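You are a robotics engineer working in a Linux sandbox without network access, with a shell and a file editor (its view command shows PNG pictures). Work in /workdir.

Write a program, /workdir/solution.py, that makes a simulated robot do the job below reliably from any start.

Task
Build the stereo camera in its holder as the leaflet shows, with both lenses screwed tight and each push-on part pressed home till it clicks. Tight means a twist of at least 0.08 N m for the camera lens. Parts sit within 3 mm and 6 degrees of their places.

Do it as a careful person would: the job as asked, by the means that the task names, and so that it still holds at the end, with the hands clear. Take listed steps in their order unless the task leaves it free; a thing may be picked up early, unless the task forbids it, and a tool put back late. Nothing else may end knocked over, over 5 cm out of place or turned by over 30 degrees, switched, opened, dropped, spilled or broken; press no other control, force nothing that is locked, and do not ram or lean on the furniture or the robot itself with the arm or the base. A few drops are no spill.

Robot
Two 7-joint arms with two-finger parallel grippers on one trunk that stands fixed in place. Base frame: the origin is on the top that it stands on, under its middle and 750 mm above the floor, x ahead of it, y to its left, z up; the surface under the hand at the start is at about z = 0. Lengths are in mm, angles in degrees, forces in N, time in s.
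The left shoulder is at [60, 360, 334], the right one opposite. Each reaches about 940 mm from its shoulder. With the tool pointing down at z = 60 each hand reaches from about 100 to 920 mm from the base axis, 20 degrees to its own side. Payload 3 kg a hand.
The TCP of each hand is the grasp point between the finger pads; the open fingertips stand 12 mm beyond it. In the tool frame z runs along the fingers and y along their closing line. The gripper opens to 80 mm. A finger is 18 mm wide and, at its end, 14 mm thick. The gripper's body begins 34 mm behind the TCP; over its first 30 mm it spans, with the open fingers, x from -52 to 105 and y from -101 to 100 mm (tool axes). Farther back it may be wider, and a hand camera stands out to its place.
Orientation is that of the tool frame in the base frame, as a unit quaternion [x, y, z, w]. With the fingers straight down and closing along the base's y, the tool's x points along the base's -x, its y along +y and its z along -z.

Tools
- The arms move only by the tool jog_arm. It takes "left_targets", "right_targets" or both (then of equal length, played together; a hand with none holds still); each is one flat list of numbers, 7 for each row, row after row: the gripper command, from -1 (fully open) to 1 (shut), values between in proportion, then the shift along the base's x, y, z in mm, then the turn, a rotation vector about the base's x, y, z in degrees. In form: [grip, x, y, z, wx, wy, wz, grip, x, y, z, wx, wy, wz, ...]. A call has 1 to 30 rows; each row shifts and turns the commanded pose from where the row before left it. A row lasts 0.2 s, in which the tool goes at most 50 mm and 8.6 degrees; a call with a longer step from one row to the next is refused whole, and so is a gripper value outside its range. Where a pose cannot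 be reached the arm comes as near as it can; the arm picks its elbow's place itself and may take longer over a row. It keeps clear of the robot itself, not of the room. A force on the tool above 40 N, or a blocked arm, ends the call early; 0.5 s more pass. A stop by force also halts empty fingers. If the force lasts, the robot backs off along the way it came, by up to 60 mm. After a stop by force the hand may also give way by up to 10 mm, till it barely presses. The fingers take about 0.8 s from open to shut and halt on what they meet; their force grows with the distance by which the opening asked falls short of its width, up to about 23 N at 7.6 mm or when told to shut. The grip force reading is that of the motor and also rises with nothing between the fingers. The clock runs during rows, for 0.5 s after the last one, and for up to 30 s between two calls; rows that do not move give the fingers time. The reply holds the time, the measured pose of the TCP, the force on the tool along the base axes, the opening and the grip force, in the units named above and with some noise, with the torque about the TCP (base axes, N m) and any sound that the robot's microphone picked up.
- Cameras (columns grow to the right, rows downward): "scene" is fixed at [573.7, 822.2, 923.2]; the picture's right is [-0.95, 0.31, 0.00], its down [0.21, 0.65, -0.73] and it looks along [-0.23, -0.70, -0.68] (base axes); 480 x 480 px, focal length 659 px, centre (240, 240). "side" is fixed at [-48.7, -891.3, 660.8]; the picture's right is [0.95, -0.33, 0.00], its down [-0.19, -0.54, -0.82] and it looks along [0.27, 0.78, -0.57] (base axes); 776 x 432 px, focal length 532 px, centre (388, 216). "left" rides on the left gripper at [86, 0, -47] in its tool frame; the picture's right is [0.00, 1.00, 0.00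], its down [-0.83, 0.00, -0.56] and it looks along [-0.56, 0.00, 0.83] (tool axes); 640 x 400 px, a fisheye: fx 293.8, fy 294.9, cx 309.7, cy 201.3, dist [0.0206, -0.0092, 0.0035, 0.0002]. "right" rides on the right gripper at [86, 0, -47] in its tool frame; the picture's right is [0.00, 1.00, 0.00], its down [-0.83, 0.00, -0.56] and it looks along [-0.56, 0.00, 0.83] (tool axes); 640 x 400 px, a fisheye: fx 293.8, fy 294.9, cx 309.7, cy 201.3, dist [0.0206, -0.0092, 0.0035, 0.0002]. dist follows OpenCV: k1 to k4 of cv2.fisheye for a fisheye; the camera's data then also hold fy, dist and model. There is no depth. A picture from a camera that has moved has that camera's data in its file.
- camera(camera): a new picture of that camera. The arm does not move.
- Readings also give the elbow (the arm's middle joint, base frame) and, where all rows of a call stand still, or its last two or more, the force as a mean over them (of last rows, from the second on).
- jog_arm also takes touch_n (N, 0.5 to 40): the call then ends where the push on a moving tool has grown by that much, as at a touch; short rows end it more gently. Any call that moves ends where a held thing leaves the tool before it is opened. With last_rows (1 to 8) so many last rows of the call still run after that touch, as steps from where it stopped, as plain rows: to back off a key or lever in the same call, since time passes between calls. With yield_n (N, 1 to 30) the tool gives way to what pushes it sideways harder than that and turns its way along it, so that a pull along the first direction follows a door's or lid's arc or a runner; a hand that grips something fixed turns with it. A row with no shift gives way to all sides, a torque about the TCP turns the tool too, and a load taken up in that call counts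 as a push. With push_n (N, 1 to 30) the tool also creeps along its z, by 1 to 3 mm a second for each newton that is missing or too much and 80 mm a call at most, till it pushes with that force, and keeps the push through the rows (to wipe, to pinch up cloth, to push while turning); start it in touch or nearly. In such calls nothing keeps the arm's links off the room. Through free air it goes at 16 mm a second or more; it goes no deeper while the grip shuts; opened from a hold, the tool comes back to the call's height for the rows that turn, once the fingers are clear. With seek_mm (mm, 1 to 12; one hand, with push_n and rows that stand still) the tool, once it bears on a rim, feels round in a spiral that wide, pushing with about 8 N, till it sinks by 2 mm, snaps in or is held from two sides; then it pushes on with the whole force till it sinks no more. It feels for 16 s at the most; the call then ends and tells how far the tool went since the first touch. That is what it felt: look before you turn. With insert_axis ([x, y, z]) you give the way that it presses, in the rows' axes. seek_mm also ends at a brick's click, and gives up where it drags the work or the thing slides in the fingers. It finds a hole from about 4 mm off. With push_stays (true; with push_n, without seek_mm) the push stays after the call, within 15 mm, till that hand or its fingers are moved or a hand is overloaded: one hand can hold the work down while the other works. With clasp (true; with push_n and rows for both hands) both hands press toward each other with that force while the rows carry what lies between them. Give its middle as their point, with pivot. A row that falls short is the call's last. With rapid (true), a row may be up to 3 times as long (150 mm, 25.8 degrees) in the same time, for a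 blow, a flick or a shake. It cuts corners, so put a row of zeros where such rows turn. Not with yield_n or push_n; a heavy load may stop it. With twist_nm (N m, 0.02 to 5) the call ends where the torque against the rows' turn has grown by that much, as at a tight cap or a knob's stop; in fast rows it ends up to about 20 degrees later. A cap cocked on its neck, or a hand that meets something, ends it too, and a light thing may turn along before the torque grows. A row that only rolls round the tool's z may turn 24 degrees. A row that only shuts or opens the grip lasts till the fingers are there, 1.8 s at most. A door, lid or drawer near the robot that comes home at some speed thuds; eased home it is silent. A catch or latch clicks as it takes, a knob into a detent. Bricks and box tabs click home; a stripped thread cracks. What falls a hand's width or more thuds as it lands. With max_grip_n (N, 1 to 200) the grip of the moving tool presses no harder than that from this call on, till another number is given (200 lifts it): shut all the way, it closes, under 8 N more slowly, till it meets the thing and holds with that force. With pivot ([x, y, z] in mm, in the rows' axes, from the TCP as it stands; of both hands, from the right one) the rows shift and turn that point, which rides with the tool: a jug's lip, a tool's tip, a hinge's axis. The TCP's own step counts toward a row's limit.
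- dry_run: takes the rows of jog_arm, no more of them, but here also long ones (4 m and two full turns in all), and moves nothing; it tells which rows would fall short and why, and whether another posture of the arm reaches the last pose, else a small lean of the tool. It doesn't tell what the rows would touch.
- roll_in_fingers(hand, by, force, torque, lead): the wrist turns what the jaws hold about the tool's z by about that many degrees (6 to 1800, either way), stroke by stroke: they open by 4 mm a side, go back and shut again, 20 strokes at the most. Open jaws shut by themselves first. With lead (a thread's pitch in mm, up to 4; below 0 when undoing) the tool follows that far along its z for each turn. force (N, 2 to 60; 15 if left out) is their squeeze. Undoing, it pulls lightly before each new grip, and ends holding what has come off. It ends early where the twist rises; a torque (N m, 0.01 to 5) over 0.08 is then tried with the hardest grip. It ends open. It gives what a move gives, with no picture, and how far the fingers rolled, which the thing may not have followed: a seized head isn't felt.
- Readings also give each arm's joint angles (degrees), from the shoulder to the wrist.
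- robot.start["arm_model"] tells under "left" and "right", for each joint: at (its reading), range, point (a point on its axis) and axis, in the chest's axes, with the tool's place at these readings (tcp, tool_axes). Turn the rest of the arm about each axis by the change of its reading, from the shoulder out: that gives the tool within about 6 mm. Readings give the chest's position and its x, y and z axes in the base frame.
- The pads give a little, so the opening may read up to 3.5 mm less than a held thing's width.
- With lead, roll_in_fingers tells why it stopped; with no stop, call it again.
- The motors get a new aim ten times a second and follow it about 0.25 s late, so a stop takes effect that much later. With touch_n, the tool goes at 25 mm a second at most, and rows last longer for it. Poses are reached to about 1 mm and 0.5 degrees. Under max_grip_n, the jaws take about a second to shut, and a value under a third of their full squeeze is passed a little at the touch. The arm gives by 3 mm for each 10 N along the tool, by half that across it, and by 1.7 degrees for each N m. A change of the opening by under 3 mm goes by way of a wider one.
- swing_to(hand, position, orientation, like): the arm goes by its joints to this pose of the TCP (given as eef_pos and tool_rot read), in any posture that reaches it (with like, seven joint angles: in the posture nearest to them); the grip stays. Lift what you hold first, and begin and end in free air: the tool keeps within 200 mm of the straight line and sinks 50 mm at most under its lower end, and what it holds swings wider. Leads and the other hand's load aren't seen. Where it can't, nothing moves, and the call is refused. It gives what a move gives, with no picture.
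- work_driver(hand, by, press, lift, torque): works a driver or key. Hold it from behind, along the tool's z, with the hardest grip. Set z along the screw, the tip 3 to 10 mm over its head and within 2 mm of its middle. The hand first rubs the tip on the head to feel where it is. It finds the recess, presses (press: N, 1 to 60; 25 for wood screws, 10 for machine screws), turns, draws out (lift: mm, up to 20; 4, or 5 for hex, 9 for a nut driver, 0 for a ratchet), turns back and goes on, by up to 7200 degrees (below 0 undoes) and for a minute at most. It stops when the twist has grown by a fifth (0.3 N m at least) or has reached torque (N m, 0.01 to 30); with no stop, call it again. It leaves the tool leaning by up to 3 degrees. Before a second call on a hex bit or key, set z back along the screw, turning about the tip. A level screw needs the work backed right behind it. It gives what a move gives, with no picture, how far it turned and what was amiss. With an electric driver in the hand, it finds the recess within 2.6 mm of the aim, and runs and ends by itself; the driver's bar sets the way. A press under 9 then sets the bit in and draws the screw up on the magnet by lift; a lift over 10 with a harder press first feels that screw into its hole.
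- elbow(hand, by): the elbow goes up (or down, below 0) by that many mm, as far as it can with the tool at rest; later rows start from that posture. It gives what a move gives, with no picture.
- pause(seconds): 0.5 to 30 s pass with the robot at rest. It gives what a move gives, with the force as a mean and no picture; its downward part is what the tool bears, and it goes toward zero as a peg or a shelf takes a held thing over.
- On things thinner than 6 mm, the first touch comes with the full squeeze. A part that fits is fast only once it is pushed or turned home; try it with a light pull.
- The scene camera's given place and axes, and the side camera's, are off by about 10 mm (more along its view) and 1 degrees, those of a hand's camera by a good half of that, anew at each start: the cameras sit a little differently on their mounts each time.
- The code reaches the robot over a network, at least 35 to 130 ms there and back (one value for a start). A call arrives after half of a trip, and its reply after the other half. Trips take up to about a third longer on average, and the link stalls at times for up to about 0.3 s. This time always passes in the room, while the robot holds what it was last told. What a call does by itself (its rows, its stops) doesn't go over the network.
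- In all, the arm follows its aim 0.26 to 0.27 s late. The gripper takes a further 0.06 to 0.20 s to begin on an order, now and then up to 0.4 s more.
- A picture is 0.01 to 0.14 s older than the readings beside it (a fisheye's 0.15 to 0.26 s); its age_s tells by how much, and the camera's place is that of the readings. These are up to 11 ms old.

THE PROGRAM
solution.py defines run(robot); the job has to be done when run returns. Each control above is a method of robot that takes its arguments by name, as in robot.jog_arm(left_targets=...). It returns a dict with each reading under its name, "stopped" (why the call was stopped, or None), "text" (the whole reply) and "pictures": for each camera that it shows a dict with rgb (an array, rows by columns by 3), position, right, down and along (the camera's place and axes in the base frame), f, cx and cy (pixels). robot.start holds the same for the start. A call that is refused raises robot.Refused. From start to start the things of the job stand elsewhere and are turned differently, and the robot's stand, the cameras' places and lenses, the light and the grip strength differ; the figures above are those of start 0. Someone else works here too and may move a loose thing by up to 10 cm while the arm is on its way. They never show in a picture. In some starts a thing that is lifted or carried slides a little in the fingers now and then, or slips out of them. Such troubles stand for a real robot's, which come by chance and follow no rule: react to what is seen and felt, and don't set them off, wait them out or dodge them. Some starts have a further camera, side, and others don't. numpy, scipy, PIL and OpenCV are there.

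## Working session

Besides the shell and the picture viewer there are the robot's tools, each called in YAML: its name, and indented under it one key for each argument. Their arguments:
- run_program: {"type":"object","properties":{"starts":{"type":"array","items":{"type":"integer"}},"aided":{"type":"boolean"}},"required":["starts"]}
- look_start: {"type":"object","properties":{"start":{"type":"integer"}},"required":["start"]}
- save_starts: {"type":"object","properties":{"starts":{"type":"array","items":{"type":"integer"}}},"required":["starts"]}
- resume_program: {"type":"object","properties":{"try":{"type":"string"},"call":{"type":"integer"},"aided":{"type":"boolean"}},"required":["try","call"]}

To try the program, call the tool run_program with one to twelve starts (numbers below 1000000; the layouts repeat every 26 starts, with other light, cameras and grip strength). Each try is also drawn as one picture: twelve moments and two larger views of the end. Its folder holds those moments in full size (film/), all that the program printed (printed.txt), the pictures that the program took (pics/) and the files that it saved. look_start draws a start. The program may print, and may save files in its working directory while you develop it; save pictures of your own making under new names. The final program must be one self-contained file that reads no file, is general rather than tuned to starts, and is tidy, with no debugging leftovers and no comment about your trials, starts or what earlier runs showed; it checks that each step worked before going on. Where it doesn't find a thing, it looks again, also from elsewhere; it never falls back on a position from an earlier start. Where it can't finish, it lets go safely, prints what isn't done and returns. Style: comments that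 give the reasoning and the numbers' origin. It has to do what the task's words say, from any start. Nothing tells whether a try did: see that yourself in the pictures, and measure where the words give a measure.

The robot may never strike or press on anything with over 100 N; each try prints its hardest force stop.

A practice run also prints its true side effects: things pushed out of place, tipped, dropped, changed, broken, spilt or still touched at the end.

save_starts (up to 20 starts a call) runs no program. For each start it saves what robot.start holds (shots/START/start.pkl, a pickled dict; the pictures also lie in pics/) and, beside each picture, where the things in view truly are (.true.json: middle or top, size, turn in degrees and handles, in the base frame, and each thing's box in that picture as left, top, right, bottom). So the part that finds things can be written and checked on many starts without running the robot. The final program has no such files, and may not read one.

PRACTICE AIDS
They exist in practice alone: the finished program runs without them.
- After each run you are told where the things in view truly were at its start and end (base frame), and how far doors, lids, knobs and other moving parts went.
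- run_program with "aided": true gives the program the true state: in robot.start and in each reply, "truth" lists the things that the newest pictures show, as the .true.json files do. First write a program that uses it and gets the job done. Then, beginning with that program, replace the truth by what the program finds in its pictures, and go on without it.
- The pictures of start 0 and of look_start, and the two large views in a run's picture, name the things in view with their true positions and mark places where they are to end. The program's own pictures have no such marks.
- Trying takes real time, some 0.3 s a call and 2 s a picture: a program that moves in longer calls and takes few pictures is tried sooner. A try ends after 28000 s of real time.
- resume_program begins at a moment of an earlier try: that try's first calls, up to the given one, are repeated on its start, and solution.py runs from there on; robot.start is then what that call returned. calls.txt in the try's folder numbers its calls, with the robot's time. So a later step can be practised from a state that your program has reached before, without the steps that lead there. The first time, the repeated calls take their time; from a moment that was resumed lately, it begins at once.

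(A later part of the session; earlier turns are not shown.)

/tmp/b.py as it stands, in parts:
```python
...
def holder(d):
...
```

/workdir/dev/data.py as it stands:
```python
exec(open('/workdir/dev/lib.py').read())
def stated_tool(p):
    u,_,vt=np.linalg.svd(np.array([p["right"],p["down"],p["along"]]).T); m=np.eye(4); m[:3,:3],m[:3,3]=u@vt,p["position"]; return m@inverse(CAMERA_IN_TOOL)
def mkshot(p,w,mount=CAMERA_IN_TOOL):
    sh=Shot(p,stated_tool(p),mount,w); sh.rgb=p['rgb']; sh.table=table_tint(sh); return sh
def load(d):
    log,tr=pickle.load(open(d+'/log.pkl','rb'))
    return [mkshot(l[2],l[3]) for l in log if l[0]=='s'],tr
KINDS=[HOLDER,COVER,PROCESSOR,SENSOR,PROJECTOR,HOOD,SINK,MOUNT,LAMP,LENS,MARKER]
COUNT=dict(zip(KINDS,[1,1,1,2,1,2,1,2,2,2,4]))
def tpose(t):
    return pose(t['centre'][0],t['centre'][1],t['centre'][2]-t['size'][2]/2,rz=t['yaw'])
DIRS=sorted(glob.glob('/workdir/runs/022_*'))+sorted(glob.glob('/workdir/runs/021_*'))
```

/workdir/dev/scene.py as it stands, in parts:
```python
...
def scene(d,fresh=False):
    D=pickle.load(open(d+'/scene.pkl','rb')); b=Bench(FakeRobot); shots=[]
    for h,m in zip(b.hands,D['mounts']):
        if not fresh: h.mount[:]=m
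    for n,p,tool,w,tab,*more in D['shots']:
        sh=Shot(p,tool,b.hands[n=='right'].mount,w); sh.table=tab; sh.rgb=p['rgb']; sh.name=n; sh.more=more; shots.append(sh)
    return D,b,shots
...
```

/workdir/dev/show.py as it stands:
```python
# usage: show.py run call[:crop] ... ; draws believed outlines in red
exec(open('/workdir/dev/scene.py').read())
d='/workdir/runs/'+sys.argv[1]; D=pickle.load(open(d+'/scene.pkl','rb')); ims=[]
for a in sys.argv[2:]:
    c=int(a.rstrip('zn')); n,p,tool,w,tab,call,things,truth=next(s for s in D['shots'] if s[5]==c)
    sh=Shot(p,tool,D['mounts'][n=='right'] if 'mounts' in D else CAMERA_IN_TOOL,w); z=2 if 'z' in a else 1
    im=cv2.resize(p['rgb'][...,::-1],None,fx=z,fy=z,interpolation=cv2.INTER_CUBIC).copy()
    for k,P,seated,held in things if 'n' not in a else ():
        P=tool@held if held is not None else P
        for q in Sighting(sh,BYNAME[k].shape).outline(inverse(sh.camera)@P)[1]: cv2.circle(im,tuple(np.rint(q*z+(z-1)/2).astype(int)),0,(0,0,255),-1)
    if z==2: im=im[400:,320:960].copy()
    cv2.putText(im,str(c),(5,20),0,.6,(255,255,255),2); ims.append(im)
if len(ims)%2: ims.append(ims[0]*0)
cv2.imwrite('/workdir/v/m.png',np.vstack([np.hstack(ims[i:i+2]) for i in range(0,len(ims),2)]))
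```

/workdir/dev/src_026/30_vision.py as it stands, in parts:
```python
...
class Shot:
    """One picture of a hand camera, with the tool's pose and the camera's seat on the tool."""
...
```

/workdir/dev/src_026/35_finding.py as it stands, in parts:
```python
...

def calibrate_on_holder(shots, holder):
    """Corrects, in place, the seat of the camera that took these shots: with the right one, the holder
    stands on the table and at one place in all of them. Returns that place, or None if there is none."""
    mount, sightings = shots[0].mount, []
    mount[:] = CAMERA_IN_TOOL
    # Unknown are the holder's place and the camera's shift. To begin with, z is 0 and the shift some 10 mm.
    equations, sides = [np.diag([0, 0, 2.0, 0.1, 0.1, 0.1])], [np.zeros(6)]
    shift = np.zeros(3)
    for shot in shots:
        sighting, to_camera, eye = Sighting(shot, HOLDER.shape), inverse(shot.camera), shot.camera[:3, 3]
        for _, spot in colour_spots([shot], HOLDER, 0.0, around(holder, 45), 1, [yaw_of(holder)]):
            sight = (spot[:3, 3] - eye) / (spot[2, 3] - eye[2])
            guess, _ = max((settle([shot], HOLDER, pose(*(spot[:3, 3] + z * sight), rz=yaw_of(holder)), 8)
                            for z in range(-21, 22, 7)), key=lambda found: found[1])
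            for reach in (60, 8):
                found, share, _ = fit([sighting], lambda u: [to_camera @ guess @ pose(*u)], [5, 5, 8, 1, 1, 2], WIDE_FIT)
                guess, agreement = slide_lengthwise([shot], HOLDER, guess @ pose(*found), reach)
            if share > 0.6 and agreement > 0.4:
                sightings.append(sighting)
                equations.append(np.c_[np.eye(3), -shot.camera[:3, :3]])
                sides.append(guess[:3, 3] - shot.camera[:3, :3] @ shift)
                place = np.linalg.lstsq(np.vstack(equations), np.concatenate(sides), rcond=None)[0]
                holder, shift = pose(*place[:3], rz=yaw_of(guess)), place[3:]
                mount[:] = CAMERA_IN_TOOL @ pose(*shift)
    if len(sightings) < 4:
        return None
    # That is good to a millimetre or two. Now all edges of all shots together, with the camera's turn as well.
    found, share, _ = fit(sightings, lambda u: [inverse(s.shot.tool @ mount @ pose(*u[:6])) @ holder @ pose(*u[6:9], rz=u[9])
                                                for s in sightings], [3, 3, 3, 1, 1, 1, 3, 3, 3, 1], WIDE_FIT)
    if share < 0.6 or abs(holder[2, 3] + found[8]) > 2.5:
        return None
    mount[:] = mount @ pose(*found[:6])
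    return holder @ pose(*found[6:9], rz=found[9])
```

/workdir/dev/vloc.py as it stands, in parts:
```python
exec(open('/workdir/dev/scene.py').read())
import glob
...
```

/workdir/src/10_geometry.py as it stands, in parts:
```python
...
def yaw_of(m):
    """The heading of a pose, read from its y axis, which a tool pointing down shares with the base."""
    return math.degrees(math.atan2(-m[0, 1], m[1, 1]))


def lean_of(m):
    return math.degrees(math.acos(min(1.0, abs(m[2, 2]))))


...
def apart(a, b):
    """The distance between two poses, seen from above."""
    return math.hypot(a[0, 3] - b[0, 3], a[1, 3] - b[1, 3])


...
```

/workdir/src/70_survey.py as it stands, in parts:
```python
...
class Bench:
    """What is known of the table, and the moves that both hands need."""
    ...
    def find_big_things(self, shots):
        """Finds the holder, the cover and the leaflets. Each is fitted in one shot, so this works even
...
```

run_program:
  starts: [130,131,132,133,135,136,137,140,141,142]
  aided: true

```text
start 130: the program ran to its end; ended at 575 s after 301 calls; force stops 0; side effects: none; picture: runs/029_start130/film.png
truly, at the start (base frame, mm): heat sink middle [93.0, 113.0, 7.0], turned -83.0 degrees; image sensor middle [318.0, 108.0, 6.0], turned -102.0 degrees; lens mount middle [416.0, 123.0, 9.0], turned -89.0 degrees; image sensor middle [342.0, 186.0, 6.0], turned -89.0 degrees; lens mount middle [434.0, 181.0, 9.0], turned -98.0 degrees; tracking marker middle [430.0, -411.0, 25.0], turned -97.0 degrees; tracking marker middle [426.0, -447.0, 25.0], turned -97.0 degrees; tracking marker middle [422.0, -483.0, 25.0], turned -97.0 degrees; tracking marker middle [418.0, -519.0, 25.0], turned -97.0 degrees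; processor module middle [226.0, 110.0, 10.0], turned -108.0 degrees; pattern projector middle [142.0, 258.0, 17.0], turned -117.0 degrees; camera lens middle [444.0, -297.0, 29.0], turned -97.0 degrees; camera lens middle [437.0, -357.0, 29.0], turned -97.0 degrees; camera cover middle [411.0, -52.0, 22.0], turned -95.0 degrees; lens hood middle [300.0, -329.0, 15.0], turned -84.0 degrees; work lamp middle [327.0, -252.0, 9.0], turned -98.0 degrees
truly, at the end (base frame, mm): heat sink middle [138.0, 97.0, 16.0], turned -7.0 degrees; image sensor middle [319.0, 97.0, 6.0], turned -102.0 degrees; lens mount middle [402.0, 54.0, 47.0], turned -87.0 degrees; image sensor middle [337.0, -98.0, 6.0], turned -91.0 degrees; lens mount middle [337.0, -103.0, 20.0], turned 60.0 degrees; tracking marker middle [430.0, -411.0, 25.0], turned -97.0 degrees; tracking marker middle [426.0, -447.0, 25.0], turned -97.0 degrees; tracking marker middle [422.0, -483.0, 25.0], turned -97.0 degrees; tracking marker middle [418.0, -519.0, 25.0], turned -97.0 degrees; processor module middle [251.0, -55.0, 45.0], turned -90.0 degrees; pattern projector middle [233.0, 120.0, 9.0], turned -12.0 degrees; camera lens middle [385.0, -271.0, 21.0], turned -110.0 degrees; camera lens middle [361.0, -220.0, 13.0], turned -80.0 degrees; camera cover middle [412.0, -52.0, 22.0], turned -94.0 degrees; lens hood middle [288.0, -339.0, 15.0], turned 116.0 degrees; work lamp middle [337.0, -262.0, 9.0], turned -121.0 degrees

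start 131: the program ran to its end; ended at 451 s after 231 calls; force stops 0; side effects: none; picture: runs/029_start131/film.png
truly, at the start (base frame, mm): heat sink middle [135.0, 547.0, 7.0], turned -96.0 degrees; image sensor middle [259.0, 432.0, 6.0], turned -91.0 degrees; lens mount middle [372.0, 424.0, 9.0], turned -93.0 degrees; image sensor middle [325.0, 544.0, 6.0], turned -84.0 degrees; lens mount middle [355.0, 482.0, 9.0], turned -83.0 degrees; tracking marker middle [422.0, -100.0, 25.0], turned -90.0 degrees; tracking marker middle [422.0, -136.0, 25.0], turned -90.0 degrees; tracking marker middle [422.0, -172.0, 25.0], turned -90.0 degrees; tracking marker middle [422.0, -208.0, 25.0], turned -90.0 degrees; processor module middle [181.0, 400.0, 10.0], turned -126.0 degrees; pattern projector middle [233.0, 587.0, 17.0], turned -67.0 degrees; camera lens middle [422.0, 15.0, 29.0], turned -90.0 degrees; camera lens middle [422.0, -45.0, 29.0], turned -90.0 degrees; camera cover middle [350.0, 237.0, 22.0], turned -91.0 degrees; lens hood middle [157.0, 53.0, 15.0], turned -87.0 degrees; work lamp middle [154.0, -29.0, 9.0], turned -86.0 degrees
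truly, at the end (base frame, mm): heat sink middle [265.0, 578.0, 7.0], turned -118.0 degrees; image sensor middle [259.0, 432.0, 6.0], turned -91.0 degrees; lens mount middle [432.0, 238.0, 19.0], turned 153.0 degrees; image sensor middle [392.0, 606.0, 6.0], turned -89.0 degrees; lens mount middle [367.0, 282.0, 48.0], turned -88.0 degrees; tracking marker middle [422.0, -100.0, 25.0], turned -90.0 degrees; tracking marker middle [422.0, -136.0, 25.0], turned -90.0 degrees; tracking marker middle [422.0, -172.0, 25.0], turned -90.0 degrees; tracking marker middle [422.0, -208.0, 25.0], turned -90.0 degrees; processor module middle [472.0, 246.0, 10.0], turned 137.0 degrees; pattern projector middle [346.0, 316.0, 9.0], turned 83.0 degrees; camera lens middle [380.0, 89.0, 13.0], turned -86.0 degrees; camera lens middle [317.0, 33.0, 13.0], turned 57.0 degrees; camera cover middle [350.0, 237.0, 22.0], turned -91.0 degrees; lens hood middle [157.0, 53.0, 15.0], turned -87.0 degrees; work lamp middle [153.0, -30.0, 9.0], turned -86.0 degrees

start 132: the program ran to its end; ended at 101 s after 44 calls; force stops 0; side effects: none; picture: runs/029_start132/film.png
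truly, at the start (base frame, mm): heat sink middle [283.0, 266.0, 7.0], turned -114.0 degrees; image sensor middle [212.0, 137.0, 6.0], turned -59.0 degrees; lens mount middle [377.0, 152.0, 9.0], turned -92.0 degrees; image sensor middle [283.0, 168.0, 6.0], turned -98.0 degrees; lens mount middle [353.0, 263.0, 9.0], turned -66.0 degrees; tracking marker middle [405.0, -383.0, 25.0], turned -94.0 degrees; tracking marker middle [403.0, -419.0, 25.0], turned -94.0 degrees; tracking marker middle [400.0, -455.0, 25.0], turned -94.0 degrees; tracking marker middle [397.0, -491.0, 25.0], turned -94.0 degrees; processor module middle [99.0, 100.0, 10.0], turned -60.0 degrees; pattern projector middle [160.0, 245.0, 17.0], turned -117.0 degrees; camera lens middle [414.0, -269.0, 29.0], turned -94.0 degrees; camera lens middle [409.0, -329.0, 29.0], turned -94.0 degrees; camera cover middle [353.0, -52.0, 22.0], turned -82.0 degrees; lens hood middle [270.0, -341.0, 15.0], turned -70.0 degrees; work lamp middle [346.0, -288.0, 9.0], turned -69.0 degrees
truly, at the end (base frame, mm): heat sink middle [283.0, 266.0, 7.0], turned -114.0 degrees; image sensor middle [212.0, 137.0, 6.0], turned -59.0 degrees; lens mount middle [377.0, 152.0, 9.0], turned -92.0 degrees; image sensor middle [283.0, 168.0, 6.0], turned -98.0 degrees; lens mount middle [353.0, 263.0, 9.0], turned -66.0 degrees; tracking marker middle [405.0, -383.0, 25.0], turned -94.0 degrees; tracking marker middle [403.0, -419.0, 25.0], turned -94.0 degrees; tracking marker middle [400.0, -455.0, 25.0], turned -94.0 degrees; tracking marker middle [397.0, -491.0, 25.0], turned -94.0 degrees; processor module middle [99.0, 100.0, 10.0], turned -60.0 degrees; pattern projector middle [160.0, 245.0, 17.0],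 turned -117.0 degrees; camera lens middle [414.0, -269.0, 29.0], turned -94.0 degrees; camera lens middle [409.0, -329.0, 29.0], turned -94.0 degrees; camera cover middle [353.0, -52.0, 22.0], turned -82.0 degrees; lens hood middle [270.0, -341.0, 15.0], turned -70.0 degrees; work lamp middle [346.0, -288.0, 9.0], turned -69.0 degrees

start 133: the program ran to its end; ended at 515 s after 268 calls; force stops 0; side effects: none; picture: runs/029_start133/film.png
truly, at the start (base frame, mm): heat sink middle [140.0, 227.0, 7.0], turned -69.0 degrees; image sensor middle [251.0, 126.0, 6.0], turned -114.0 degrees; lens mount middle [365.0, 120.0, 9.0], turned -68.0 degrees; image sensor middle [279.0, 252.0, 6.0], turned -83.0 degrees; lens mount middle [359.0, 219.0, 9.0], turned -118.0 degrees; tracking marker middle [439.0, -335.0, 25.0], turned -90.0 degrees; tracking marker middle [439.0, -371.0, 25.0], turned -90.0 degrees; tracking marker middle [439.0, -407.0, 25.0], turned -90.0 degrees; tracking marker middle [439.0, -443.0, 25.0], turned -90.0 degrees; processor module middle [127.0, 134.0, 10.0], turned -64.0 degrees; pattern projector middle [240.0, 197.0, 17.0], turned -56.0 degrees; camera lens middle [440.0, -220.0, 29.0], turned -90.0 degrees; camera lens middle [440.0, -280.0, 29.0], turned -90.0 degrees; camera cover middle [363.0, -91.0, 22.0], turned -92.0 degrees; lens hood middle [346.0, -293.0, 15.0], turned -68.0 degrees; work lamp middle [112.0, -242.0, 9.0], turned -69.0 degrees
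truly, at the end (base frame, mm): heat sink middle [141.0, 223.0, 7.0], turned -68.0 degrees; image sensor middle [266.0, -9.0, 31.0], turned -99.0 degrees; lens mount middle [301.0, 119.0, 9.0], turned -87.0 degrees; image sensor middle [387.0, 171.0, 6.0], turned -87.0 degrees; lens mount middle [396.0, 90.0, 9.0], turned 54.0 degrees; tracking marker middle [439.0, -334.0, 25.0], turned -90.0 degrees; tracking marker middle [439.0, -370.0, 25.0], turned -90.0 degrees; tracking marker middle [439.0, -406.0, 25.0], turned -90.0 degrees; tracking marker middle [439.0, -442.0, 25.0], turned -90.0 degrees; processor module middle [171.0, 48.0, 10.0], turned -62.0 degrees; pattern projector middle [259.0, -73.0, 37.0], turned -73.0 degrees; camera lens middle [305.0, -343.0, 13.0], turned 65.0 degrees; camera lens middle [336.0, -244.0, 13.0], turned -116.0 degrees; camera cover middle [363.0, -91.0, 22.0], turned -92.0 degrees; lens hood middle [374.0, -290.0, 15.0], turned -58.0 degrees; work lamp middle [112.0, -242.0, 9.0], turned -69.0 degrees

start 135: the program ran to its end; ended at 565 s after 307 calls; force stops 0; side effects: none; picture: runs/029_start135/film.png
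truly, at the start (base frame, mm): heat sink middle [149.0, 206.0, 7.0], turned -113.0 degrees; image sensor middle [309.0, 119.0, 6.0], turned -101.0 degrees; lens mount middle [402.0, 142.0, 9.0], turned -113.0 degrees; image sensor middle [258.0, 228.0, 6.0], turned -111.0 degrees; lens mount middle [353.0, 217.0, 9.0], turned -97.0 degrees; tracking marker middle [381.0, -450.0, 25.0], turned -85.0 degrees; tracking marker middle [385.0, -485.0, 25.0], turned -85.0 degrees; tracking marker middle [388.0, -521.0, 25.0], turned -85.0 degrees; tracking marker middle [391.0, -557.0, 25.0], turned -85.0 degrees; processor module middle [170.0, 84.0, 10.0], turned -125.0 degrees; pattern projector middle [194.0, 298.0, 17.0], turned -98.0 degrees; camera lens middle [371.0, -335.0, 29.0], turned -85.0 degrees; camera lens middle [377.0, -395.0, 29.0], turned -85.0 degrees; camera cover middle [415.0, -51.0, 22.0], turned -79.0 degrees; lens hood middle [292.0, -336.0, 15.0], turned -110.0 degrees; work lamp middle [134.0, -260.0, 9.0], turned -113.0 degrees
truly, at the end (base frame, mm): heat sink middle [253.0, -76.0, 27.0], turned 53.0 degrees; image sensor middle [319.0, 12.0, 6.0], turned -88.0 degrees; lens mount middle [386.0, 36.0, 48.0], turned -101.0 degrees; image sensor middle [333.0, 112.0, 6.0], turned -108.0 degrees; lens mount middle [305.0, -145.0, 18.0], turned -90.0 degrees; tracking marker middle [381.0, -449.0, 25.0], turned -85.0 degrees; tracking marker middle [384.0, -485.0, 25.0], turned -85.0 degrees; tracking marker middle [388.0, -521.0, 25.0], turned -85.0 degrees; tracking marker middle [391.0, -556.0, 25.0], turned -85.0 degrees; processor module middle [180.0, 41.0, 10.0], turned -95.0 degrees; pattern projector middle [264.0, 76.0, 17.0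], turned -85.0 degrees; camera lens middle [362.0, -232.0, 13.0], turned -106.0 degrees; camera lens middle [287.0, -311.0, 13.0], turned 102.0 degrees; camera cover middle [415.0, -51.0, 22.0], turned -79.0 degrees; lens hood middle [248.0, -330.0, 15.0], turned -120.0 degrees; work lamp middle [183.0, -218.0, 9.0], turned -87.0 degrees

start 136: the program ran to its end; ended at 581 s after 300 calls; force stops 0; side effects: none; picture: runs/029_start136/film.png
truly, at the start (base frame, mm): heat sink middle [232.0, 332.0, 7.0], turned -70.0 degrees; image sensor middle [294.0, 216.0, 6.0], turned -96.0 degrees; lens mount middle [358.0, 232.0, 9.0], turned -80.0 degrees; image sensor middle [296.0, 281.0, 6.0], turned -81.0 degrees; lens mount middle [351.0, 361.0, 9.0], turned -93.0 degrees; tracking marker middle [365.0, -308.0, 25.0], turned -91.0 degrees; tracking marker middle [364.0, -344.0, 25.0], turned -91.0 degrees; tracking marker middle [364.0, -380.0, 25.0], turned -91.0 degrees; tracking marker middle [363.0, -416.0, 25.0], turned -91.0 degrees; processor module middle [225.0, 213.0, 10.0], turned -110.0 degrees; pattern projector middle [238.0, 383.0, 17.0], turned -62.0 degrees; camera lens middle [367.0, -193.0, 29.0], turned -91.0 degrees; camera lens middle [366.0, -253.0, 29.0], turned -91.0 degrees; camera cover middle [353.0, 16.0, 22.0], turned -95.0 degrees; lens hood middle [265.0, -238.0, 15.0], turned -101.0 degrees; work lamp middle [165.0, -233.0, 9.0], turned -57.0 degrees
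truly, at the end (base frame, mm): heat sink middle [259.0, 176.0, 7.0], turned 91.0 degrees; image sensor middle [293.0, 211.0, 6.0], turned -96.0 degrees; lens mount middle [371.0, 179.0, 9.0], turned -82.0 degrees; image sensor middle [300.0, 253.0, 6.0], turned -80.0 degrees; lens mount middle [366.0, 245.0, 9.0], turned -172.0 degrees; tracking marker middle [365.0, -308.0, 25.0], turned -91.0 degrees; tracking marker middle [364.0, -344.0, 25.0], turned -91.0 degrees; tracking marker middle [363.0, -380.0, 25.0], turned -91.0 degrees; tracking marker middle [363.0, -416.0, 25.0], turned -91.0 degrees; processor module middle [248.0, 26.0, 33.0], turned -92.0 degrees; pattern projector middle [264.0, 305.0, 9.0], turned 136.0 degrees; camera lens middle [325.0, -143.0, 13.0], turned 46.0 degrees; camera lens middle [352.0, -238.0, 37.0], turned -91.0 degrees; camera cover middle [353.0, 16.0, 22.0], turned -95.0 degrees; lens hood middle [264.0, -266.0, 15.0], turned 127.0 degrees; work lamp middle [264.0, -100.0, 33.0], turned -155.0 degrees

start 137: the program ran to its end; ended at 622 s after 311 calls; force stops 0; side effects: none; picture: runs/029_start137/film.png
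truly, at the start (base frame, mm): heat sink middle [89.0, 213.0, 7.0], turned -82.0 degrees; image sensor middle [300.0, 213.0, 6.0], turned -106.0 degrees; lens mount middle [368.0, 235.0, 9.0], turned -62.0 degrees; image sensor middle [275.0, 352.0, 6.0], turned -91.0 degrees; lens mount middle [419.0, 338.0, 9.0], turned -62.0 degrees; tracking marker middle [370.0, -305.0, 25.0], turned -90.0 degrees; tracking marker middle [370.0, -341.0, 25.0], turned -90.0 degrees; tracking marker middle [370.0, -377.0, 25.0], turned -90.0 degrees; tracking marker middle [370.0, -413.0, 25.0], turned -90.0 degrees; processor module middle [85.0, 125.0, 10.0], turned -58.0 degrees; pattern projector middle [257.0, 404.0, 17.0], turned -95.0 degrees; camera lens middle [371.0, -190.0, 29.0], turned -90.0 degrees; camera lens middle [371.0, -250.0, 29.0], turned -90.0 degrees; camera cover middle [369.0, 34.0, 22.0], turned -91.0 degrees; lens hood middle [276.0, -257.0, 15.0], turned -107.0 degrees; work lamp middle [89.0, -147.0, 9.0], turned -72.0 degrees
truly, at the end (base frame, mm): heat sink middle [132.0, 174.0, 7.0], turned -95.0 degrees; image sensor middle [264.0, 165.0, 14.0], turned -180.0 degrees; lens mount middle [368.0, 235.0, 9.0], turned -62.0 degrees; image sensor middle [319.0, -18.0, 6.0], turned -91.0 degrees; lens mount middle [383.0, 409.0, 9.0], turned -61.0 degrees; tracking marker middle [370.0, -305.0, 25.0], turned -90.0 degrees; tracking marker middle [370.0, -341.0, 25.0], turned -90.0 degrees; tracking marker middle [370.0, -377.0, 25.0], turned -90.0 degrees; tracking marker middle [370.0, -413.0, 25.0], turned -90.0 degrees; processor module middle [161.0, 80.0, 10.0], turned -68.0 degrees; pattern projector middle [244.0, 96.0, 29.0], turned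 -87.0 degrees; camera lens middle [334.0, -180.0, 13.0], turned 150.0 degrees; camera lens middle [292.0, -311.0, 13.0], turned -90.0 degrees; camera cover middle [369.0, 34.0, 22.0], turned -91.0 degrees; lens hood middle [178.0, -261.0, 15.0], turned 147.0 degrees; work lamp middle [141.0, -80.0, 11.0], turned -103.0 degrees

start 140: the program ran to its end; ended at 578 s after 378 calls; force stops 0; side effects: none; picture: runs/029_start140/film.png
truly, at the start (base frame, mm): heat sink middle [176.0, 525.0, 7.0], turned -103.0 degrees; image sensor middle [296.0, 443.0, 6.0], turned -110.0 degrees; lens mount middle [365.0, 434.0, 9.0], turned -79.0 degrees; image sensor middle [249.0, 517.0, 6.0], turned -114.0 degrees; lens mount middle [349.0, 527.0, 9.0], turned -83.0 degrees; tracking marker middle [354.0, -144.0, 25.0], turned -92.0 degrees; tracking marker middle [353.0, -180.0, 25.0], turned -92.0 degrees; tracking marker middle [352.0, -216.0, 25.0], turned -92.0 degrees; tracking marker middle [351.0, -252.0, 25.0], turned -92.0 degrees; processor module middle [171.0, 424.0, 10.0], turned -119.0 degrees; pattern projector middle [222.0, 624.0, 17.0], turned -59.0 degrees; camera lens middle [358.0, -29.0, 29.0], turned -92.0 degrees; camera lens middle [356.0, -89.0, 29.0], turned -92.0 degrees; camera cover middle [359.0, 250.0, 22.0], turned -88.0 degrees; lens hood middle [275.0, -30.0, 15.0], turned -103.0 degrees; work lamp middle [73.0, -43.0, 9.0], turned -129.0 degrees
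truly, at the end (base frame, mm): heat sink middle [176.0, 525.0, 7.0], turned -103.0 degrees; image sensor middle [296.0, 443.0, 6.0], turned -110.0 degrees; lens mount middle [365.0, 434.0, 9.0], turned -79.0 degrees; image sensor middle [249.0, 517.0, 6.0], turned -114.0 degrees; lens mount middle [349.0, 527.0, 9.0], turned -83.0 degrees; tracking marker middle [354.0, -144.0, 25.0], turned -92.0 degrees; tracking marker middle [353.0, -180.0, 25.0], turned -92.0 degrees; processor module middle [249.0, 190.0, 30.0], turned -90.0 degrees; pattern projector middle [249.0, 190.0, 49.0], turned -164.0 degrees; camera lens middle [358.0, -29.0, 29.0], turned -92.0 degrees; camera lens middle [356.0, -89.0, 29.0], turned -92.0 degrees; camera cover middle [249.0, 190.0, 42.0], turned -90.0 degrees; lens hood middle [249.0, 265.0, 71.0], turned -59.0 degrees; work lamp middle [250.0, 222.0, 65.0], turned -146.0 degrees; lens hood middle [250.0, 115.0, 71.0], turned -42.0 degrees; work lamp middle [250.0, 158.0, 65.0], turned -37.0 degrees

start 141: the program ran to its end; ended at 458 s after 266 calls; force stops 0; side effects: none; picture: runs/029_start141/film.png
truly, at the start (base frame, mm): heat sink middle [80.0, 200.0, 7.0], turned -52.0 degrees; image sensor middle [180.0, 97.0, 6.0], turned -109.0 degrees; lens mount middle [371.0, 127.0, 9.0], turned -82.0 degrees; image sensor middle [297.0, 223.0, 6.0], turned -67.0 degrees; lens mount middle [366.0, 189.0, 9.0], turned -75.0 degrees; tracking marker middle [432.0, -410.0, 25.0], turned -83.0 degrees; tracking marker middle [436.0, -446.0, 25.0], turned -83.0 degrees; tracking marker middle [441.0, -482.0, 25.0], turned -83.0 degrees; tracking marker middle [445.0, -517.0, 25.0], turned -83.0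 degrees; processor module middle [209.0, 172.0, 10.0], turned -57.0 degrees; pattern projector middle [276.0, 332.0, 17.0], turned -75.0 degrees; camera lens middle [418.0, -296.0, 29.0], turned -83.0 degrees; camera lens middle [425.0, -356.0, 29.0], turned -83.0 degrees; camera cover middle [354.0, -67.0, 22.0], turned -85.0 degrees; lens hood middle [347.0, -341.0, 15.0], turned -65.0 degrees; work lamp middle [209.0, -319.0, 9.0], turned -76.0 degrees
truly, at the end (base frame, mm): heat sink middle [80.0, 200.0, 7.0], turned -52.0 degrees; image sensor middle [180.0, 97.0, 6.0], turned -109.0 degrees; lens mount middle [371.0, 127.0, 9.0], turned -82.0 degrees; image sensor middle [297.0, 223.0, 6.0], turned -67.0 degrees; lens mount middle [366.0, 189.0, 9.0], turned -75.0 degrees; tracking marker middle [432.0, -410.0, 25.0], turned -83.0 degrees; tracking marker middle [436.0, -446.0, 25.0], turned -83.0 degrees; tracking marker middle [441.0, -482.0, 25.0], turned -83.0 degrees; tracking marker middle [445.0, -517.0, 25.0], turned -83.0 degrees; pattern projector middle [250.0, -110.0, 52.0], turned -15.0 degrees; camera lens middle [418.0, -296.0, 29.0], turned -83.0 degrees; camera lens middle [425.0, -356.0, 29.0], turned -83.0 degrees; camera cover middle [250.0, -110.0, 44.0], turned -90.0 degrees; lens hood middle [347.0, -341.0, 15.0], turned -65.0 degrees; work lamp middle [249.0, -142.0, 68.0], turned -1.0 degrees; lens hood middle [297.0, -424.0, 15.0], turned -58.0 degrees
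the work lamp is no longer where it was; looking again

start 142: the program ran to its end; ended at 584 s after 381 calls; force stops 0; side effects: none; picture: runs/029_start142/film.png
truly, at the start (base frame, mm): heat sink middle [174.0, 531.0, 7.0], turned -56.0 degrees; image sensor middle [271.0, 430.0, 6.0], turned -98.0 degrees; lens mount middle [360.0, 440.0, 9.0], turned -87.0 degrees; image sensor middle [258.0, 519.0, 6.0], turned -66.0 degrees; lens mount middle [350.0, 545.0, 9.0], turned -89.0 degrees; tracking marker middle [424.0, -101.0, 25.0], turned -75.0 degrees; tracking marker middle [434.0, -136.0, 25.0], turned -75.0 degrees; tracking marker middle [443.0, -170.0, 25.0], turned -75.0 degrees; tracking marker middle [453.0, -205.0, 25.0], turned -75.0 degrees; processor module middle [176.0, 406.0, 10.0], turned -93.0 degrees; pattern projector middle [188.0, 473.0, 17.0], turned -68.0 degrees; camera lens middle [394.0, 10.0, 29.0], turned -75.0 degrees; camera lens middle [409.0, -48.0, 29.0], turned -75.0 degrees; camera cover middle [372.0, 249.0, 22.0], turned -90.0 degrees; lens hood middle [282.0, -31.0, 15.0], turned -103.0 degrees; work lamp middle [81.0, 49.0, 9.0], turned -121.0 degrees
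truly, at the end (base frame, mm): heat sink middle [174.0, 531.0, 7.0], turned -56.0 degrees; image sensor middle [279.0, -193.0, 6.0], turned -150.0 degrees; lens mount middle [360.0, 440.0, 9.0], turned -87.0 degrees; image sensor middle [258.0, 519.0, 6.0], turned -66.0 degrees; lens mount middle [350.0, 545.0, 9.0], turned -89.0 degrees; tracking marker middle [424.0, -101.0, 25.0], turned -75.0 degrees; tracking marker middle [434.0, -136.0, 25.0], turned -75.0 degrees; tracking marker middle [443.0, -170.0, 25.0], turned -75.0 degrees; tracking marker middle [453.0, -205.0, 25.0], turned -75.0 degrees; processor module middle [250.0, 190.0, 30.0], turned -90.0 degrees; pattern projector middle [250.0, 190.0, 49.0], turned -158.0 degrees; camera lens middle [394.0, 10.0, 29.0], turned -75.0 degrees; camera lens middle [409.0, -48.0, 29.0], turned -75.0 degrees; camera cover middle [250.0, 190.0, 42.0], turned -90.0 degrees; lens hood middle [251.0, 265.0, 71.0], turned -60.0 degrees; work lamp middle [250.0, 222.0, 65.0], turned 150.0 degrees
```

```bash
cd /workdir && for s in 130 131 132 133 135 136 137; do echo == $s; grep "DROP\|TROUBLE" runs/029_start$s/spy.txt | sed 's/   # DROP //; s/\.0//g; s/\.[0-9]*//g' | cut -c1-150 ; grep -A40 FAILED runs/029_start$s/spy.txt | grep "Trouble\|Error\|Lost\|Refused" | tail -2| cut -c1-200; done
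```

```text
== 130
processor module tip 15 row 6 11 hand [249 -87   79] [([251, -55, 45], 39, -90)]
pattern projector tip -30 row 10 24 hand [242  55  68] [([233, 120, 9], 90, -12)]
heat sink tip 15 row 8 23 hand [167  46 386] [([138, 97, 16], 90, -7)]
image sensor tip 0 row 1 14 hand [320  38  51] [([319, 97, 6], 0, -102)]
image sensor tip 0 row 12 17 hand [ 266 -160   78] [([339, -96, 6], 180, -85)]
lens mount tip 0 row 4 15 hand [354 -55  74] [([402, 54, 47], 6, -88)]
lens mount tip 0 row 8 16 hand [ 316 -120   78] [([337, -103, 20], 180, 60)]
camera lens tip -15 row 3 10 hand [ 315 -231   82] [([385, -271, 21], 0, -110)]
camera lens tip -15 row 8 12 hand [ 250 -186   94] [([361, -220, 13], 90, -80)]
   # TROUBLE the work lamp is no longer where it was
   # TROUBLE the work lamp is no longer where it was
lens hood tip 0 row 4 8 hand [ 248 -183  119] [([288, -339, 15], 180, 116)]
lens hood tip 30 row 15 18 hand [ 250 -183  117] []
TypeError: can only concatenate tuple (not "int") to tuple
== 131
processor module tip 48 row 23 51 hand [492 216 287] [([472, 246, 10], 0, 137)]
pattern projector tip 30 row 15 25 hand [337 242  82] [([346, 316, 9], 90, 83)]
heat sink tip 30 row 9 32 hand [300 534  64] [([265, 578, 7], 0, -118)]
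   # TROUBLE the image sensor is no longer where it was
   # TROUBLE the image sensor is no longer where it was
lens mount tip 15 row 10 19 hand [336 214  76 ] [([367, 282, 48], 15, -87)]
lens mount tip 15 row 6 12 hand [310 174  78] [([432, 238, 19], 90, 153)]
camera lens tip 0 row 3 7 hand [250 116  95] [([339, 80, 21], 0, -74)]
camera lens tip 0 row 9 12 hand [249 114  95] [([380, 89, 13], 90, -86), ([317, 33, 13], 90, 57)]
   # TROUBLE the right arm doesn't reach where it has to go
    raise Trouble(f"the {self.name} arm doesn't reach where it has to go")
<run_path>.Trouble: the right arm doesn't reach where it has to go
== 132
    raise Trouble(f"the {hand.name} camera's pictures of the holder don't agree")
<run_path>.Trouble: the right camera's pictures of the holder don't agree
== 133
processor module tip 15 row 5 12 hand [223  -5  78] [([171, 48, 10], 0, -62)]
pattern projector tip 15 row 11 14 hand [ 250 -110   79] [([259, -73, 37], 0, -73)]
heat sink tip -15 row 1 24 hand [172 182  34] [([141, 223, 7], 0, -68)]
image sensor tip 15 row 6 14 hand [272  -75  89] [([266, -9, 31], 14, -99)]
image sensor tip 30 row 5 20 hand [355  79 150] [([387, 171, 6], 0, -87)]
lens mount tip 0 row 5 16 hand [341 -40  73] [([396, 91, 11], 166, 52)]
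lens mount tip 30 row 8 12 hand [271 113  48] [([301, 119, 9], 0, -87)]
camera lens tip 0 row 5 11 hand [ 294 -196   94] [([314, -308, 13], 90, -77)]
camera lens tip 0 row 5 10 hand [ 273 -198   94] [([305, -343, 13], 90, 65), ([336, -244, 13], 90, -116)]
   # TROUBLE the work lamp is no longer where it was
   # TROUBLE the work lamp is no longer where it was
   # TROUBLE the lens hood is no longer where it was
   # TROUBLE the lens hood is no longer where it was
TypeError: can only concatenate tuple (not "int") to tuple
== 135
processor module tip 15 row 3 9 hand [217 -35  80] [([180, 41, 10], 0, -95)]
pattern projector tip -30 row 9 18 hand [266  10  81] [([264, 76, 17], 0, -85)]
heat sink tip -15 row 15 20 hand [252  -93  92 ] [([253, -76, 27], 180, 53)]
image sensor tip 0 row 4 14 hand [309 -28  65] [([319, 12, 6], 0, -88)]
image sensor tip 30 row 5 19 hand [331   62  71] [([333, 112, 6], 0, -108)]
lens mount tip 0 row 12 16 hand [ 245 -186   78] [([305, -145, 18], 34, -90)]
lens mount tip 0 row 4 16 hand [364 -24  74] [([386, 36, 48], 7, -101)]
camera lens tip -15 row 7 10 hand [ 250  -184   94] [([362, -232, 13], 90, -106)]
camera lens tip -30 row 3 12 hand [ 310 -289   79] [([295, -349, 13], 90, -77)]
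work lamp tip -15 row 2 9 hand [ 270 -264   75] []
work lamp tip -30 row 3 8 hand [ 231 -155   93] [([183, -218, 9], 0, -87)]
   # TROUBLE the lens hood is no longer where it was
   # TROUBLE the lens hood is no longer where it was
TypeError: can only concatenate tuple (not "int") to tuple
== 136
processor module tip 0 row 7 10 hand [249  -8  57] [([248, 26, 33], 6, -92)]
pattern projector tip -15 row 2 18 hand [257 282  58] [([267, 306, 9], 90, 136)]
heat sink tip -15 row 9 17 hand [261  84  79] [([259, 176, 7], 180, 91)]
image sensor tip 0 row 1 14 hand [293 136   69] [([293, 211, 6], 0, -96)]
image sensor tip 0 row 2 17 hand [301 197  66] [([300, 253, 6], 0, -80)]
lens mount tip 0 row 2 13 hand [343  74  73] [([371, 180, 9], 0, -82)]
lens mount tip 15 row 6 19 hand [376 103  97] [([366, 245, 9], 180, -172)]
camera lens tip 0 row 2 8 hand [ 285 -123   93] [([313, -168, 17], 63, -92)]
camera lens tip 0 row 1 8 hand [ 317 -188   91] [([352, -238, 37], 0, -91)]
work lamp tip -15 row 6 10 hand [250 -43  96] [([264, -100, 33], 155, -155)]
work lamp tip -15 row 9 16 hand [245 -94  81 ] []
lens hood tip 0 row 5 12 hand [ 259 -149   94] []
lens hood tip 0 row 4 10 hand [ 255 -122   94] [([264, -266, 15], 180, 127)]
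TypeError: can only concatenate tuple (not "int") to tuple
== 137
processor module tip 0 row 4 10 hand [195  52  78] [([161, 80, 10], 0, -68)]
pattern projector tip -15 row 13 18 hand [255  15  87] [([244, 96, 29], 90, -87)]
heat sink tip -15 row 3 12 hand [175 125  67] [([132, 174, 7], 0, -95)]
image sensor tip 15 row 4 14 hand [315  61  75] [([264, 165, 14], 152, -180)]
image sensor tip 0 row 15 20 hand [257 -63  76] [([319, -18, 6], 0, -91)]
   # TROUBLE the lens mount is no longer where it was
   # TROUBLE the lens mount is no longer where it was
camera lens tip 0 row 3 8 hand [ 266  -101   95] [([334, -181, 13], 90, 153)]
camera lens tip 0 row 2 10 hand [ 306 -168   92] [([292, -220, 13], 90, -90)]
work lamp tip 0 row 5 10 hand [232  -57  84 ] [([141, -80, 11], 90, -103)]
work lamp tip -15 row 5 10 hand [239 -62  86 ] []
lens hood tip 0 row 5 13 hand [ 269 -178   81] [([271, -261, 15], 0, -96)]
lens hood tip 0 row 5 15 hand [ 264 -172    82] [([178, -261, 15], 0, 147)]
TypeError: can only concatenate tuple (not "int") to tuple
```

```bash
cd /workdir && grep -v "^ \{2,\}[A-Za-z~^]\|^$" runs/029_start132/spy.txt | sed -n 18,50p | cut -c1-170; grep -B6 "doesn't reach" runs/029_start131/spy.txt | head -8 | cut -c1-330; python dev/show.py 029_start132 $(grep "camera right" runs/029_start132/spy.txt | cut -d' ' -f1 | sed -n '4,11p')
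```

```text
18 dry right 6 every row is in reach
19 jog r 11 g0.90  t48 [245.4 -70.8 128.9] yaw-7 tip-0 F [-0.5 -0.5  0.1] w 3.7 q [  5 -15  60 165  31  26  43] 
20 camera right
21 dry right 8 every row is in reach
22 jog r 15 g0.90  t52 [ 243.7 -109.5  130.9] yaw54 tip30 F [ 0.1 -0.2 -1. ] w 3.7 q [  5  -1  49 152   1  59   0] 
23 camera right
24 dry right 8 every row is in reach
25 jog r 15 g0.90  t56 [243.7 -70.7 130. ] yaw122 tip0 F [-0.3  0.4 -0.7] w 3.7 q [ 25 -11  37 166  17  24 -76] 
26 camera right
27 dry right 8 every row is in reach
28 jog r 15 g0.90  t60 [244.9 -30.5 129.7] yaw61 tip-10 F [-0.4 -0.1 -0.3] w 3.7 q [ 19  -7  48 165  24  10 -17] 
29 camera right
30 dry right 6 every row is in reach
31 jog r 11 g0.90  t70 [ 244.7 -110.1  129.3] yaw14 tip25 F [ 0.7 -0.4  0.5] w 3.7 q [  3  -7  46 158  24  51  15] 
32 camera right
33 dry right 9 every row is in reach
34 jog r 17 g0.90  t75 [ 245.5 -110.6  129.4] yaw94 tip25 F [1.2 0.4 0.7] w 3.7 q [ 10  -8  51 158 -10  48 -26] 
35 camera right
36 dry right 6 every row is in reach
37 jog r 11 g0.90  t78 [243.8 -90.8 131.2] yaw141 tip15 F [ 1.1 -0.7  0.8] w 3.7 q [ 22 -14  41 168 -12  26 -68] 
38 camera right
39 dry right 16 every row is in reach
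40 jog r 30 g0.90  t85 [243.7 -90.7 130.5] yaw-29 tip15 F [-0.9 -0.6  0.1] w 3.7 q [ 10 -15  47 165  47  36  44] 
41 jog r 1 g0.90  t86 [243.6 -90.6 130.5] yaw-29 tip15 F [0.3 0.4 0.4] w 3.7 q [ 10 -15  47 165  47  36  44] 
42 camera right
   # FAILED Traceback (most recent call last):
<run_path>.Trouble: the right camera's pictures of the holder don't agree
43 camera left
44 camera right
   # REAL 200 cpu 37
223 jog r 1 g1.00  t445 [153.1 -29.3  14.6] yaw30 tip-0 F [-0.6  0.4 -0.1] w 20.7 q [-45 -30 137 154  81  20 -14] 
224 camera right
   # locate work lamp [152.35 -29.63] moved [-0.89 -0.03] yaw 0.0 share 0.96
   # held [0.81 0.08 0.1 ] [-0.   -0.   -0.35]
   # bias [-0.97 -0.18  0.67] [-0.    0.23  0.  ] share 1.00
225 jog r 7 g0.28  t446 [151.9 -30.3  38.3] yaw30 tip-0 F [ 0.2  0.5 -1. ] w 20.6 q [-39 -25 130 157  72  20  -7] right hand out of reach, approached as far as the arm can: row 1 (row 1: the arm would meet the robot's body; short by 21.0 mm and 0.0 degrees)
   # TROUBLE the right arm doesn't reach where it has to go
--
```

View /workdir/v/m.png

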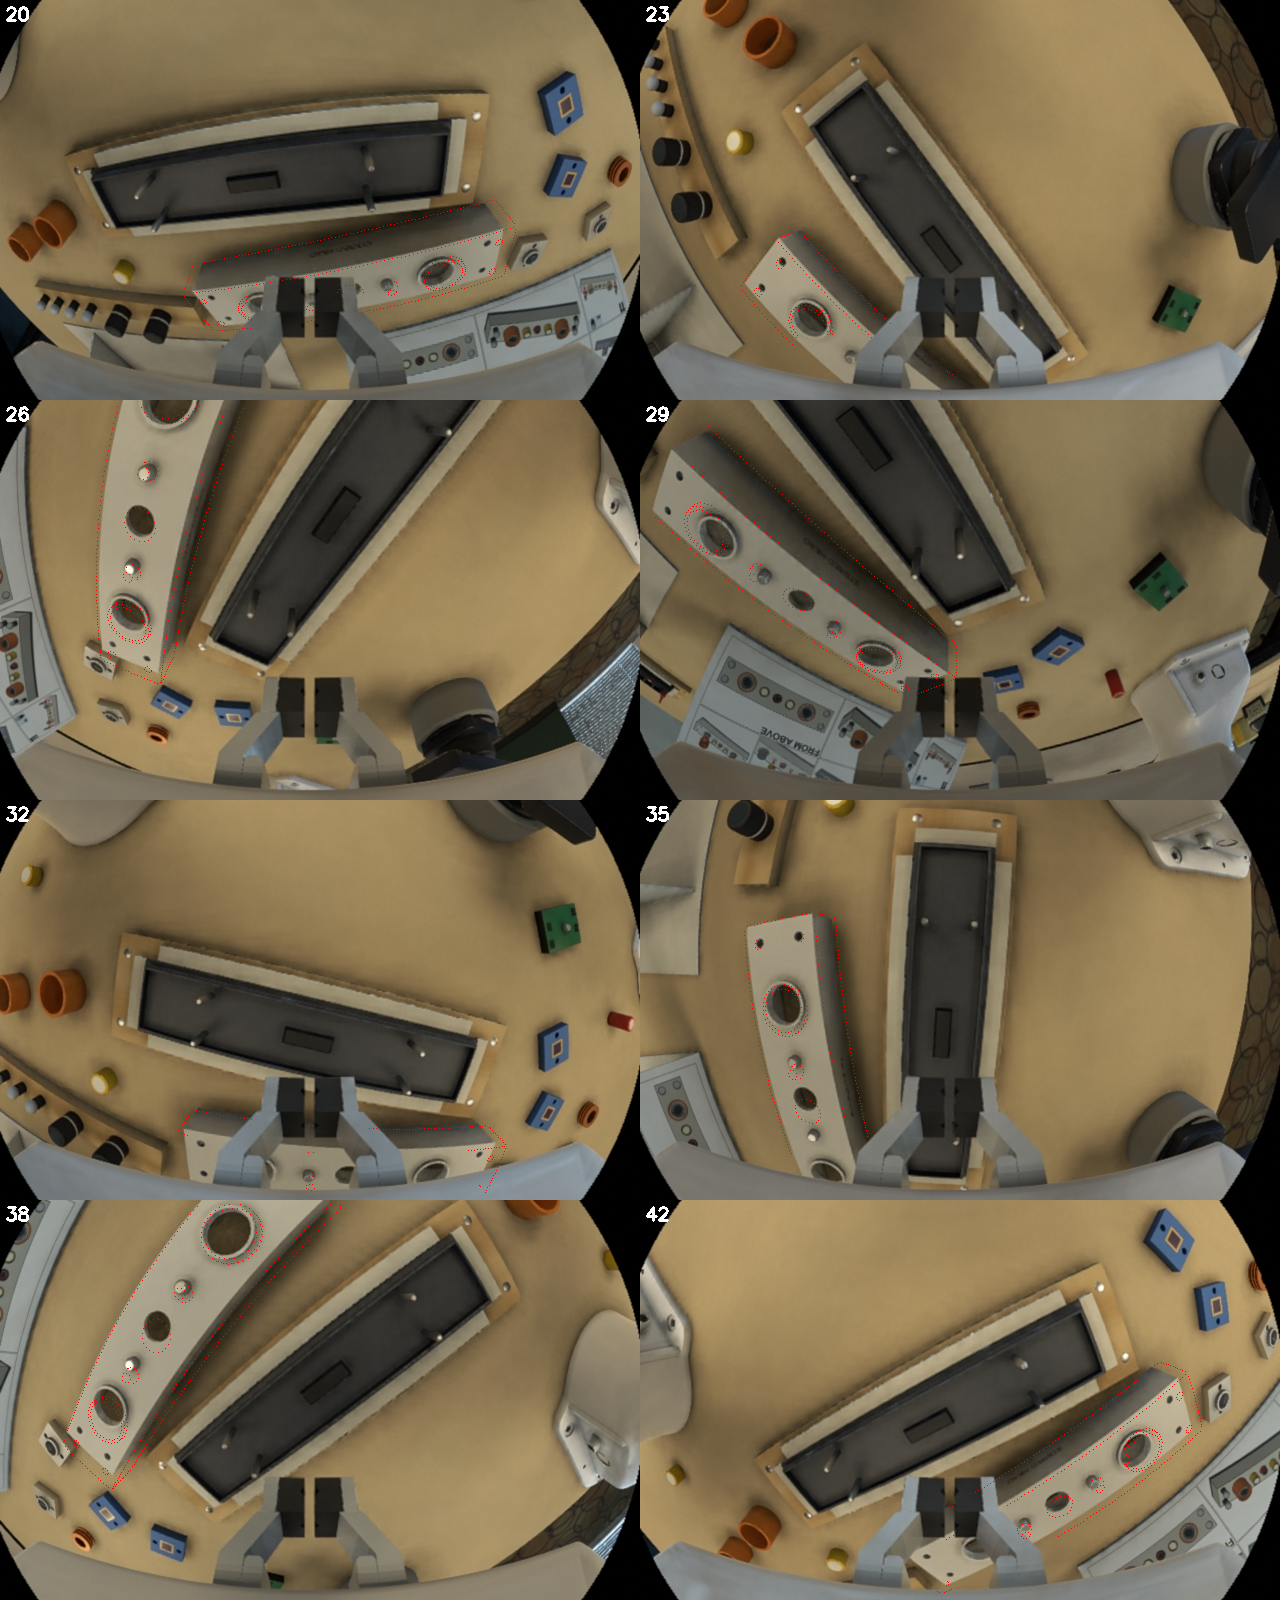

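```bash
cd /workdir && cat > /tmp/c.py <<'E'
exec(open('/workdir/dev/scene.py').read())
src=open('/workdir/src/35_finding.py').read()
src=src[src.index('def calibrate_on_holder'):].replace("            if share > 0.6 and agreement","            print('shot',guess[:3,3],'%.1f lean %.1f share %.2f agr %.2f'%(yaw_of(guess),lean_of(guess),share,agreement),'spot',spot[:3,3],shift)\n            if share > 0.6 and agreement").replace("    if share < 0.6 or","    print('all',found,share,holder[:3,3])\n    if share < 0.6 or")
exec(src)
D=pickle.load(open('/workdir/runs/029_start132/scene.pkl','rb')); b=Bench(FakeRobot); shots=[]
for n,p,tool,w,tab,*more in D['shots']:
    sh=Shot(p,tool,b.hands[n=='right'].mount,w); sh.table=tab; sh.name=n; shots.append(sh)
b.find_big_things(shots[:6]); print(b.holder.place[:3,3],yaw_of(b.holder.place))
far=min(shots[3:6],key=lambda s:apart(s.camera,b.holder.place))
for k in (10,14):
    print(calibrate_on_holder([far]+shots[6:k],b.holder.place) is not None)
E
python /tmp/c.py
```

```text
[ 244.49 -110.43    0.  ] -90.10512340720162
shot [ 243.37 -112.55  -13.67] -90.1 lean 0.6 share 0.80 agr 0.79 spot [ 246. -114.    0.] [0. 0. 0.]
shot [ 247.12 -110.02   -2.2 ] -90.2 lean 0.3 share 0.79 agr 0.79 spot [ 244. -112.    0.] [  0.03   0.06 -13.5 ]
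shot [ 257.74 -116.33   -0.36] -90.2 lean 0.3 share 0.94 agr 0.75 spot [ 256. -136.    0.] [ -9.59   4.54 -13.65]
shot [ 249.06 -110.31    0.34] -90.3 lean 0.4 share 0.90 agr 0.72 spot [250. -82.   0.] [  0.84   4.2  -14.08]
shot [ 249.47 -109.02    1.05] -90.2 lean 0.4 share 0.82 agr 0.76 spot [248. -90.   0.] [  0.98   4.16 -14.07]
all [-1.8   0.13 -2.57 -0.34  0.32 -0.05 -0.52  1.03  2.74  0.14] 0.8591586794462194 [ 248.86 -110.26    0.29]
False
shot [ 243.37 -112.55  -13.67] -90.1 lean 0.6 share 0.80 agr 0.79 spot [ 246. -114.    0.] [0. 0. 0.]
shot [ 247.12 -110.02   -2.2 ] -90.2 lean 0.3 share 0.79 agr 0.79 spot [ 244. -112.    0.] [  0.03   0.06 -13.5 ]
shot [ 257.74 -116.33   -0.36] -90.2 lean 0.3 share 0.94 agr 0.75 spot [ 256. -136.    0.] [ -9.59   4.54 -13.65]
shot [ 249.06 -110.31    0.34] -90.3 lean 0.4 share 0.90 agr 0.72 spot [250. -82.   0.] [  0.84   4.2  -14.08]
shot [ 249.47 -109.02    1.05] -90.2 lean 0.4 share 0.82 agr 0.76 spot [248. -90.   0.] [  0.98   4.16 -14.07]
shot [ 248.74 -109.77    0.16] -90.1 lean 0.2 share 0.85 agr 0.79 spot [ 248. -108.    0.] [  1.06   3.91 -14.22]
shot [ 249.76 -110.55    0.22] -90.2 lean 0.6 share 0.86 agr 0.81 spot [ 250. -132.    0.] [  1.     3.96 -14.23]
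shot [ 249.9  -111.54    0.12] -90.2 lean 0.7 share 0.89 agr 0.72 spot [ 250. -112.    0.] [  1.07   4.13 -14.22]
shot [ 249.99 -109.16    0.11] -90.2 lean 0.2 share 0.75 agr 0.81 spot [ 248. -102.    0.] [  0.76   4.35 -14.21]
all [-1.11 -0.15 -2.93 -0.29  0.29 -0.13 -0.41  0.32  2.97  0.2 ] 0.8465036952814099 [ 249.59 -110.21    0.34]
False
```

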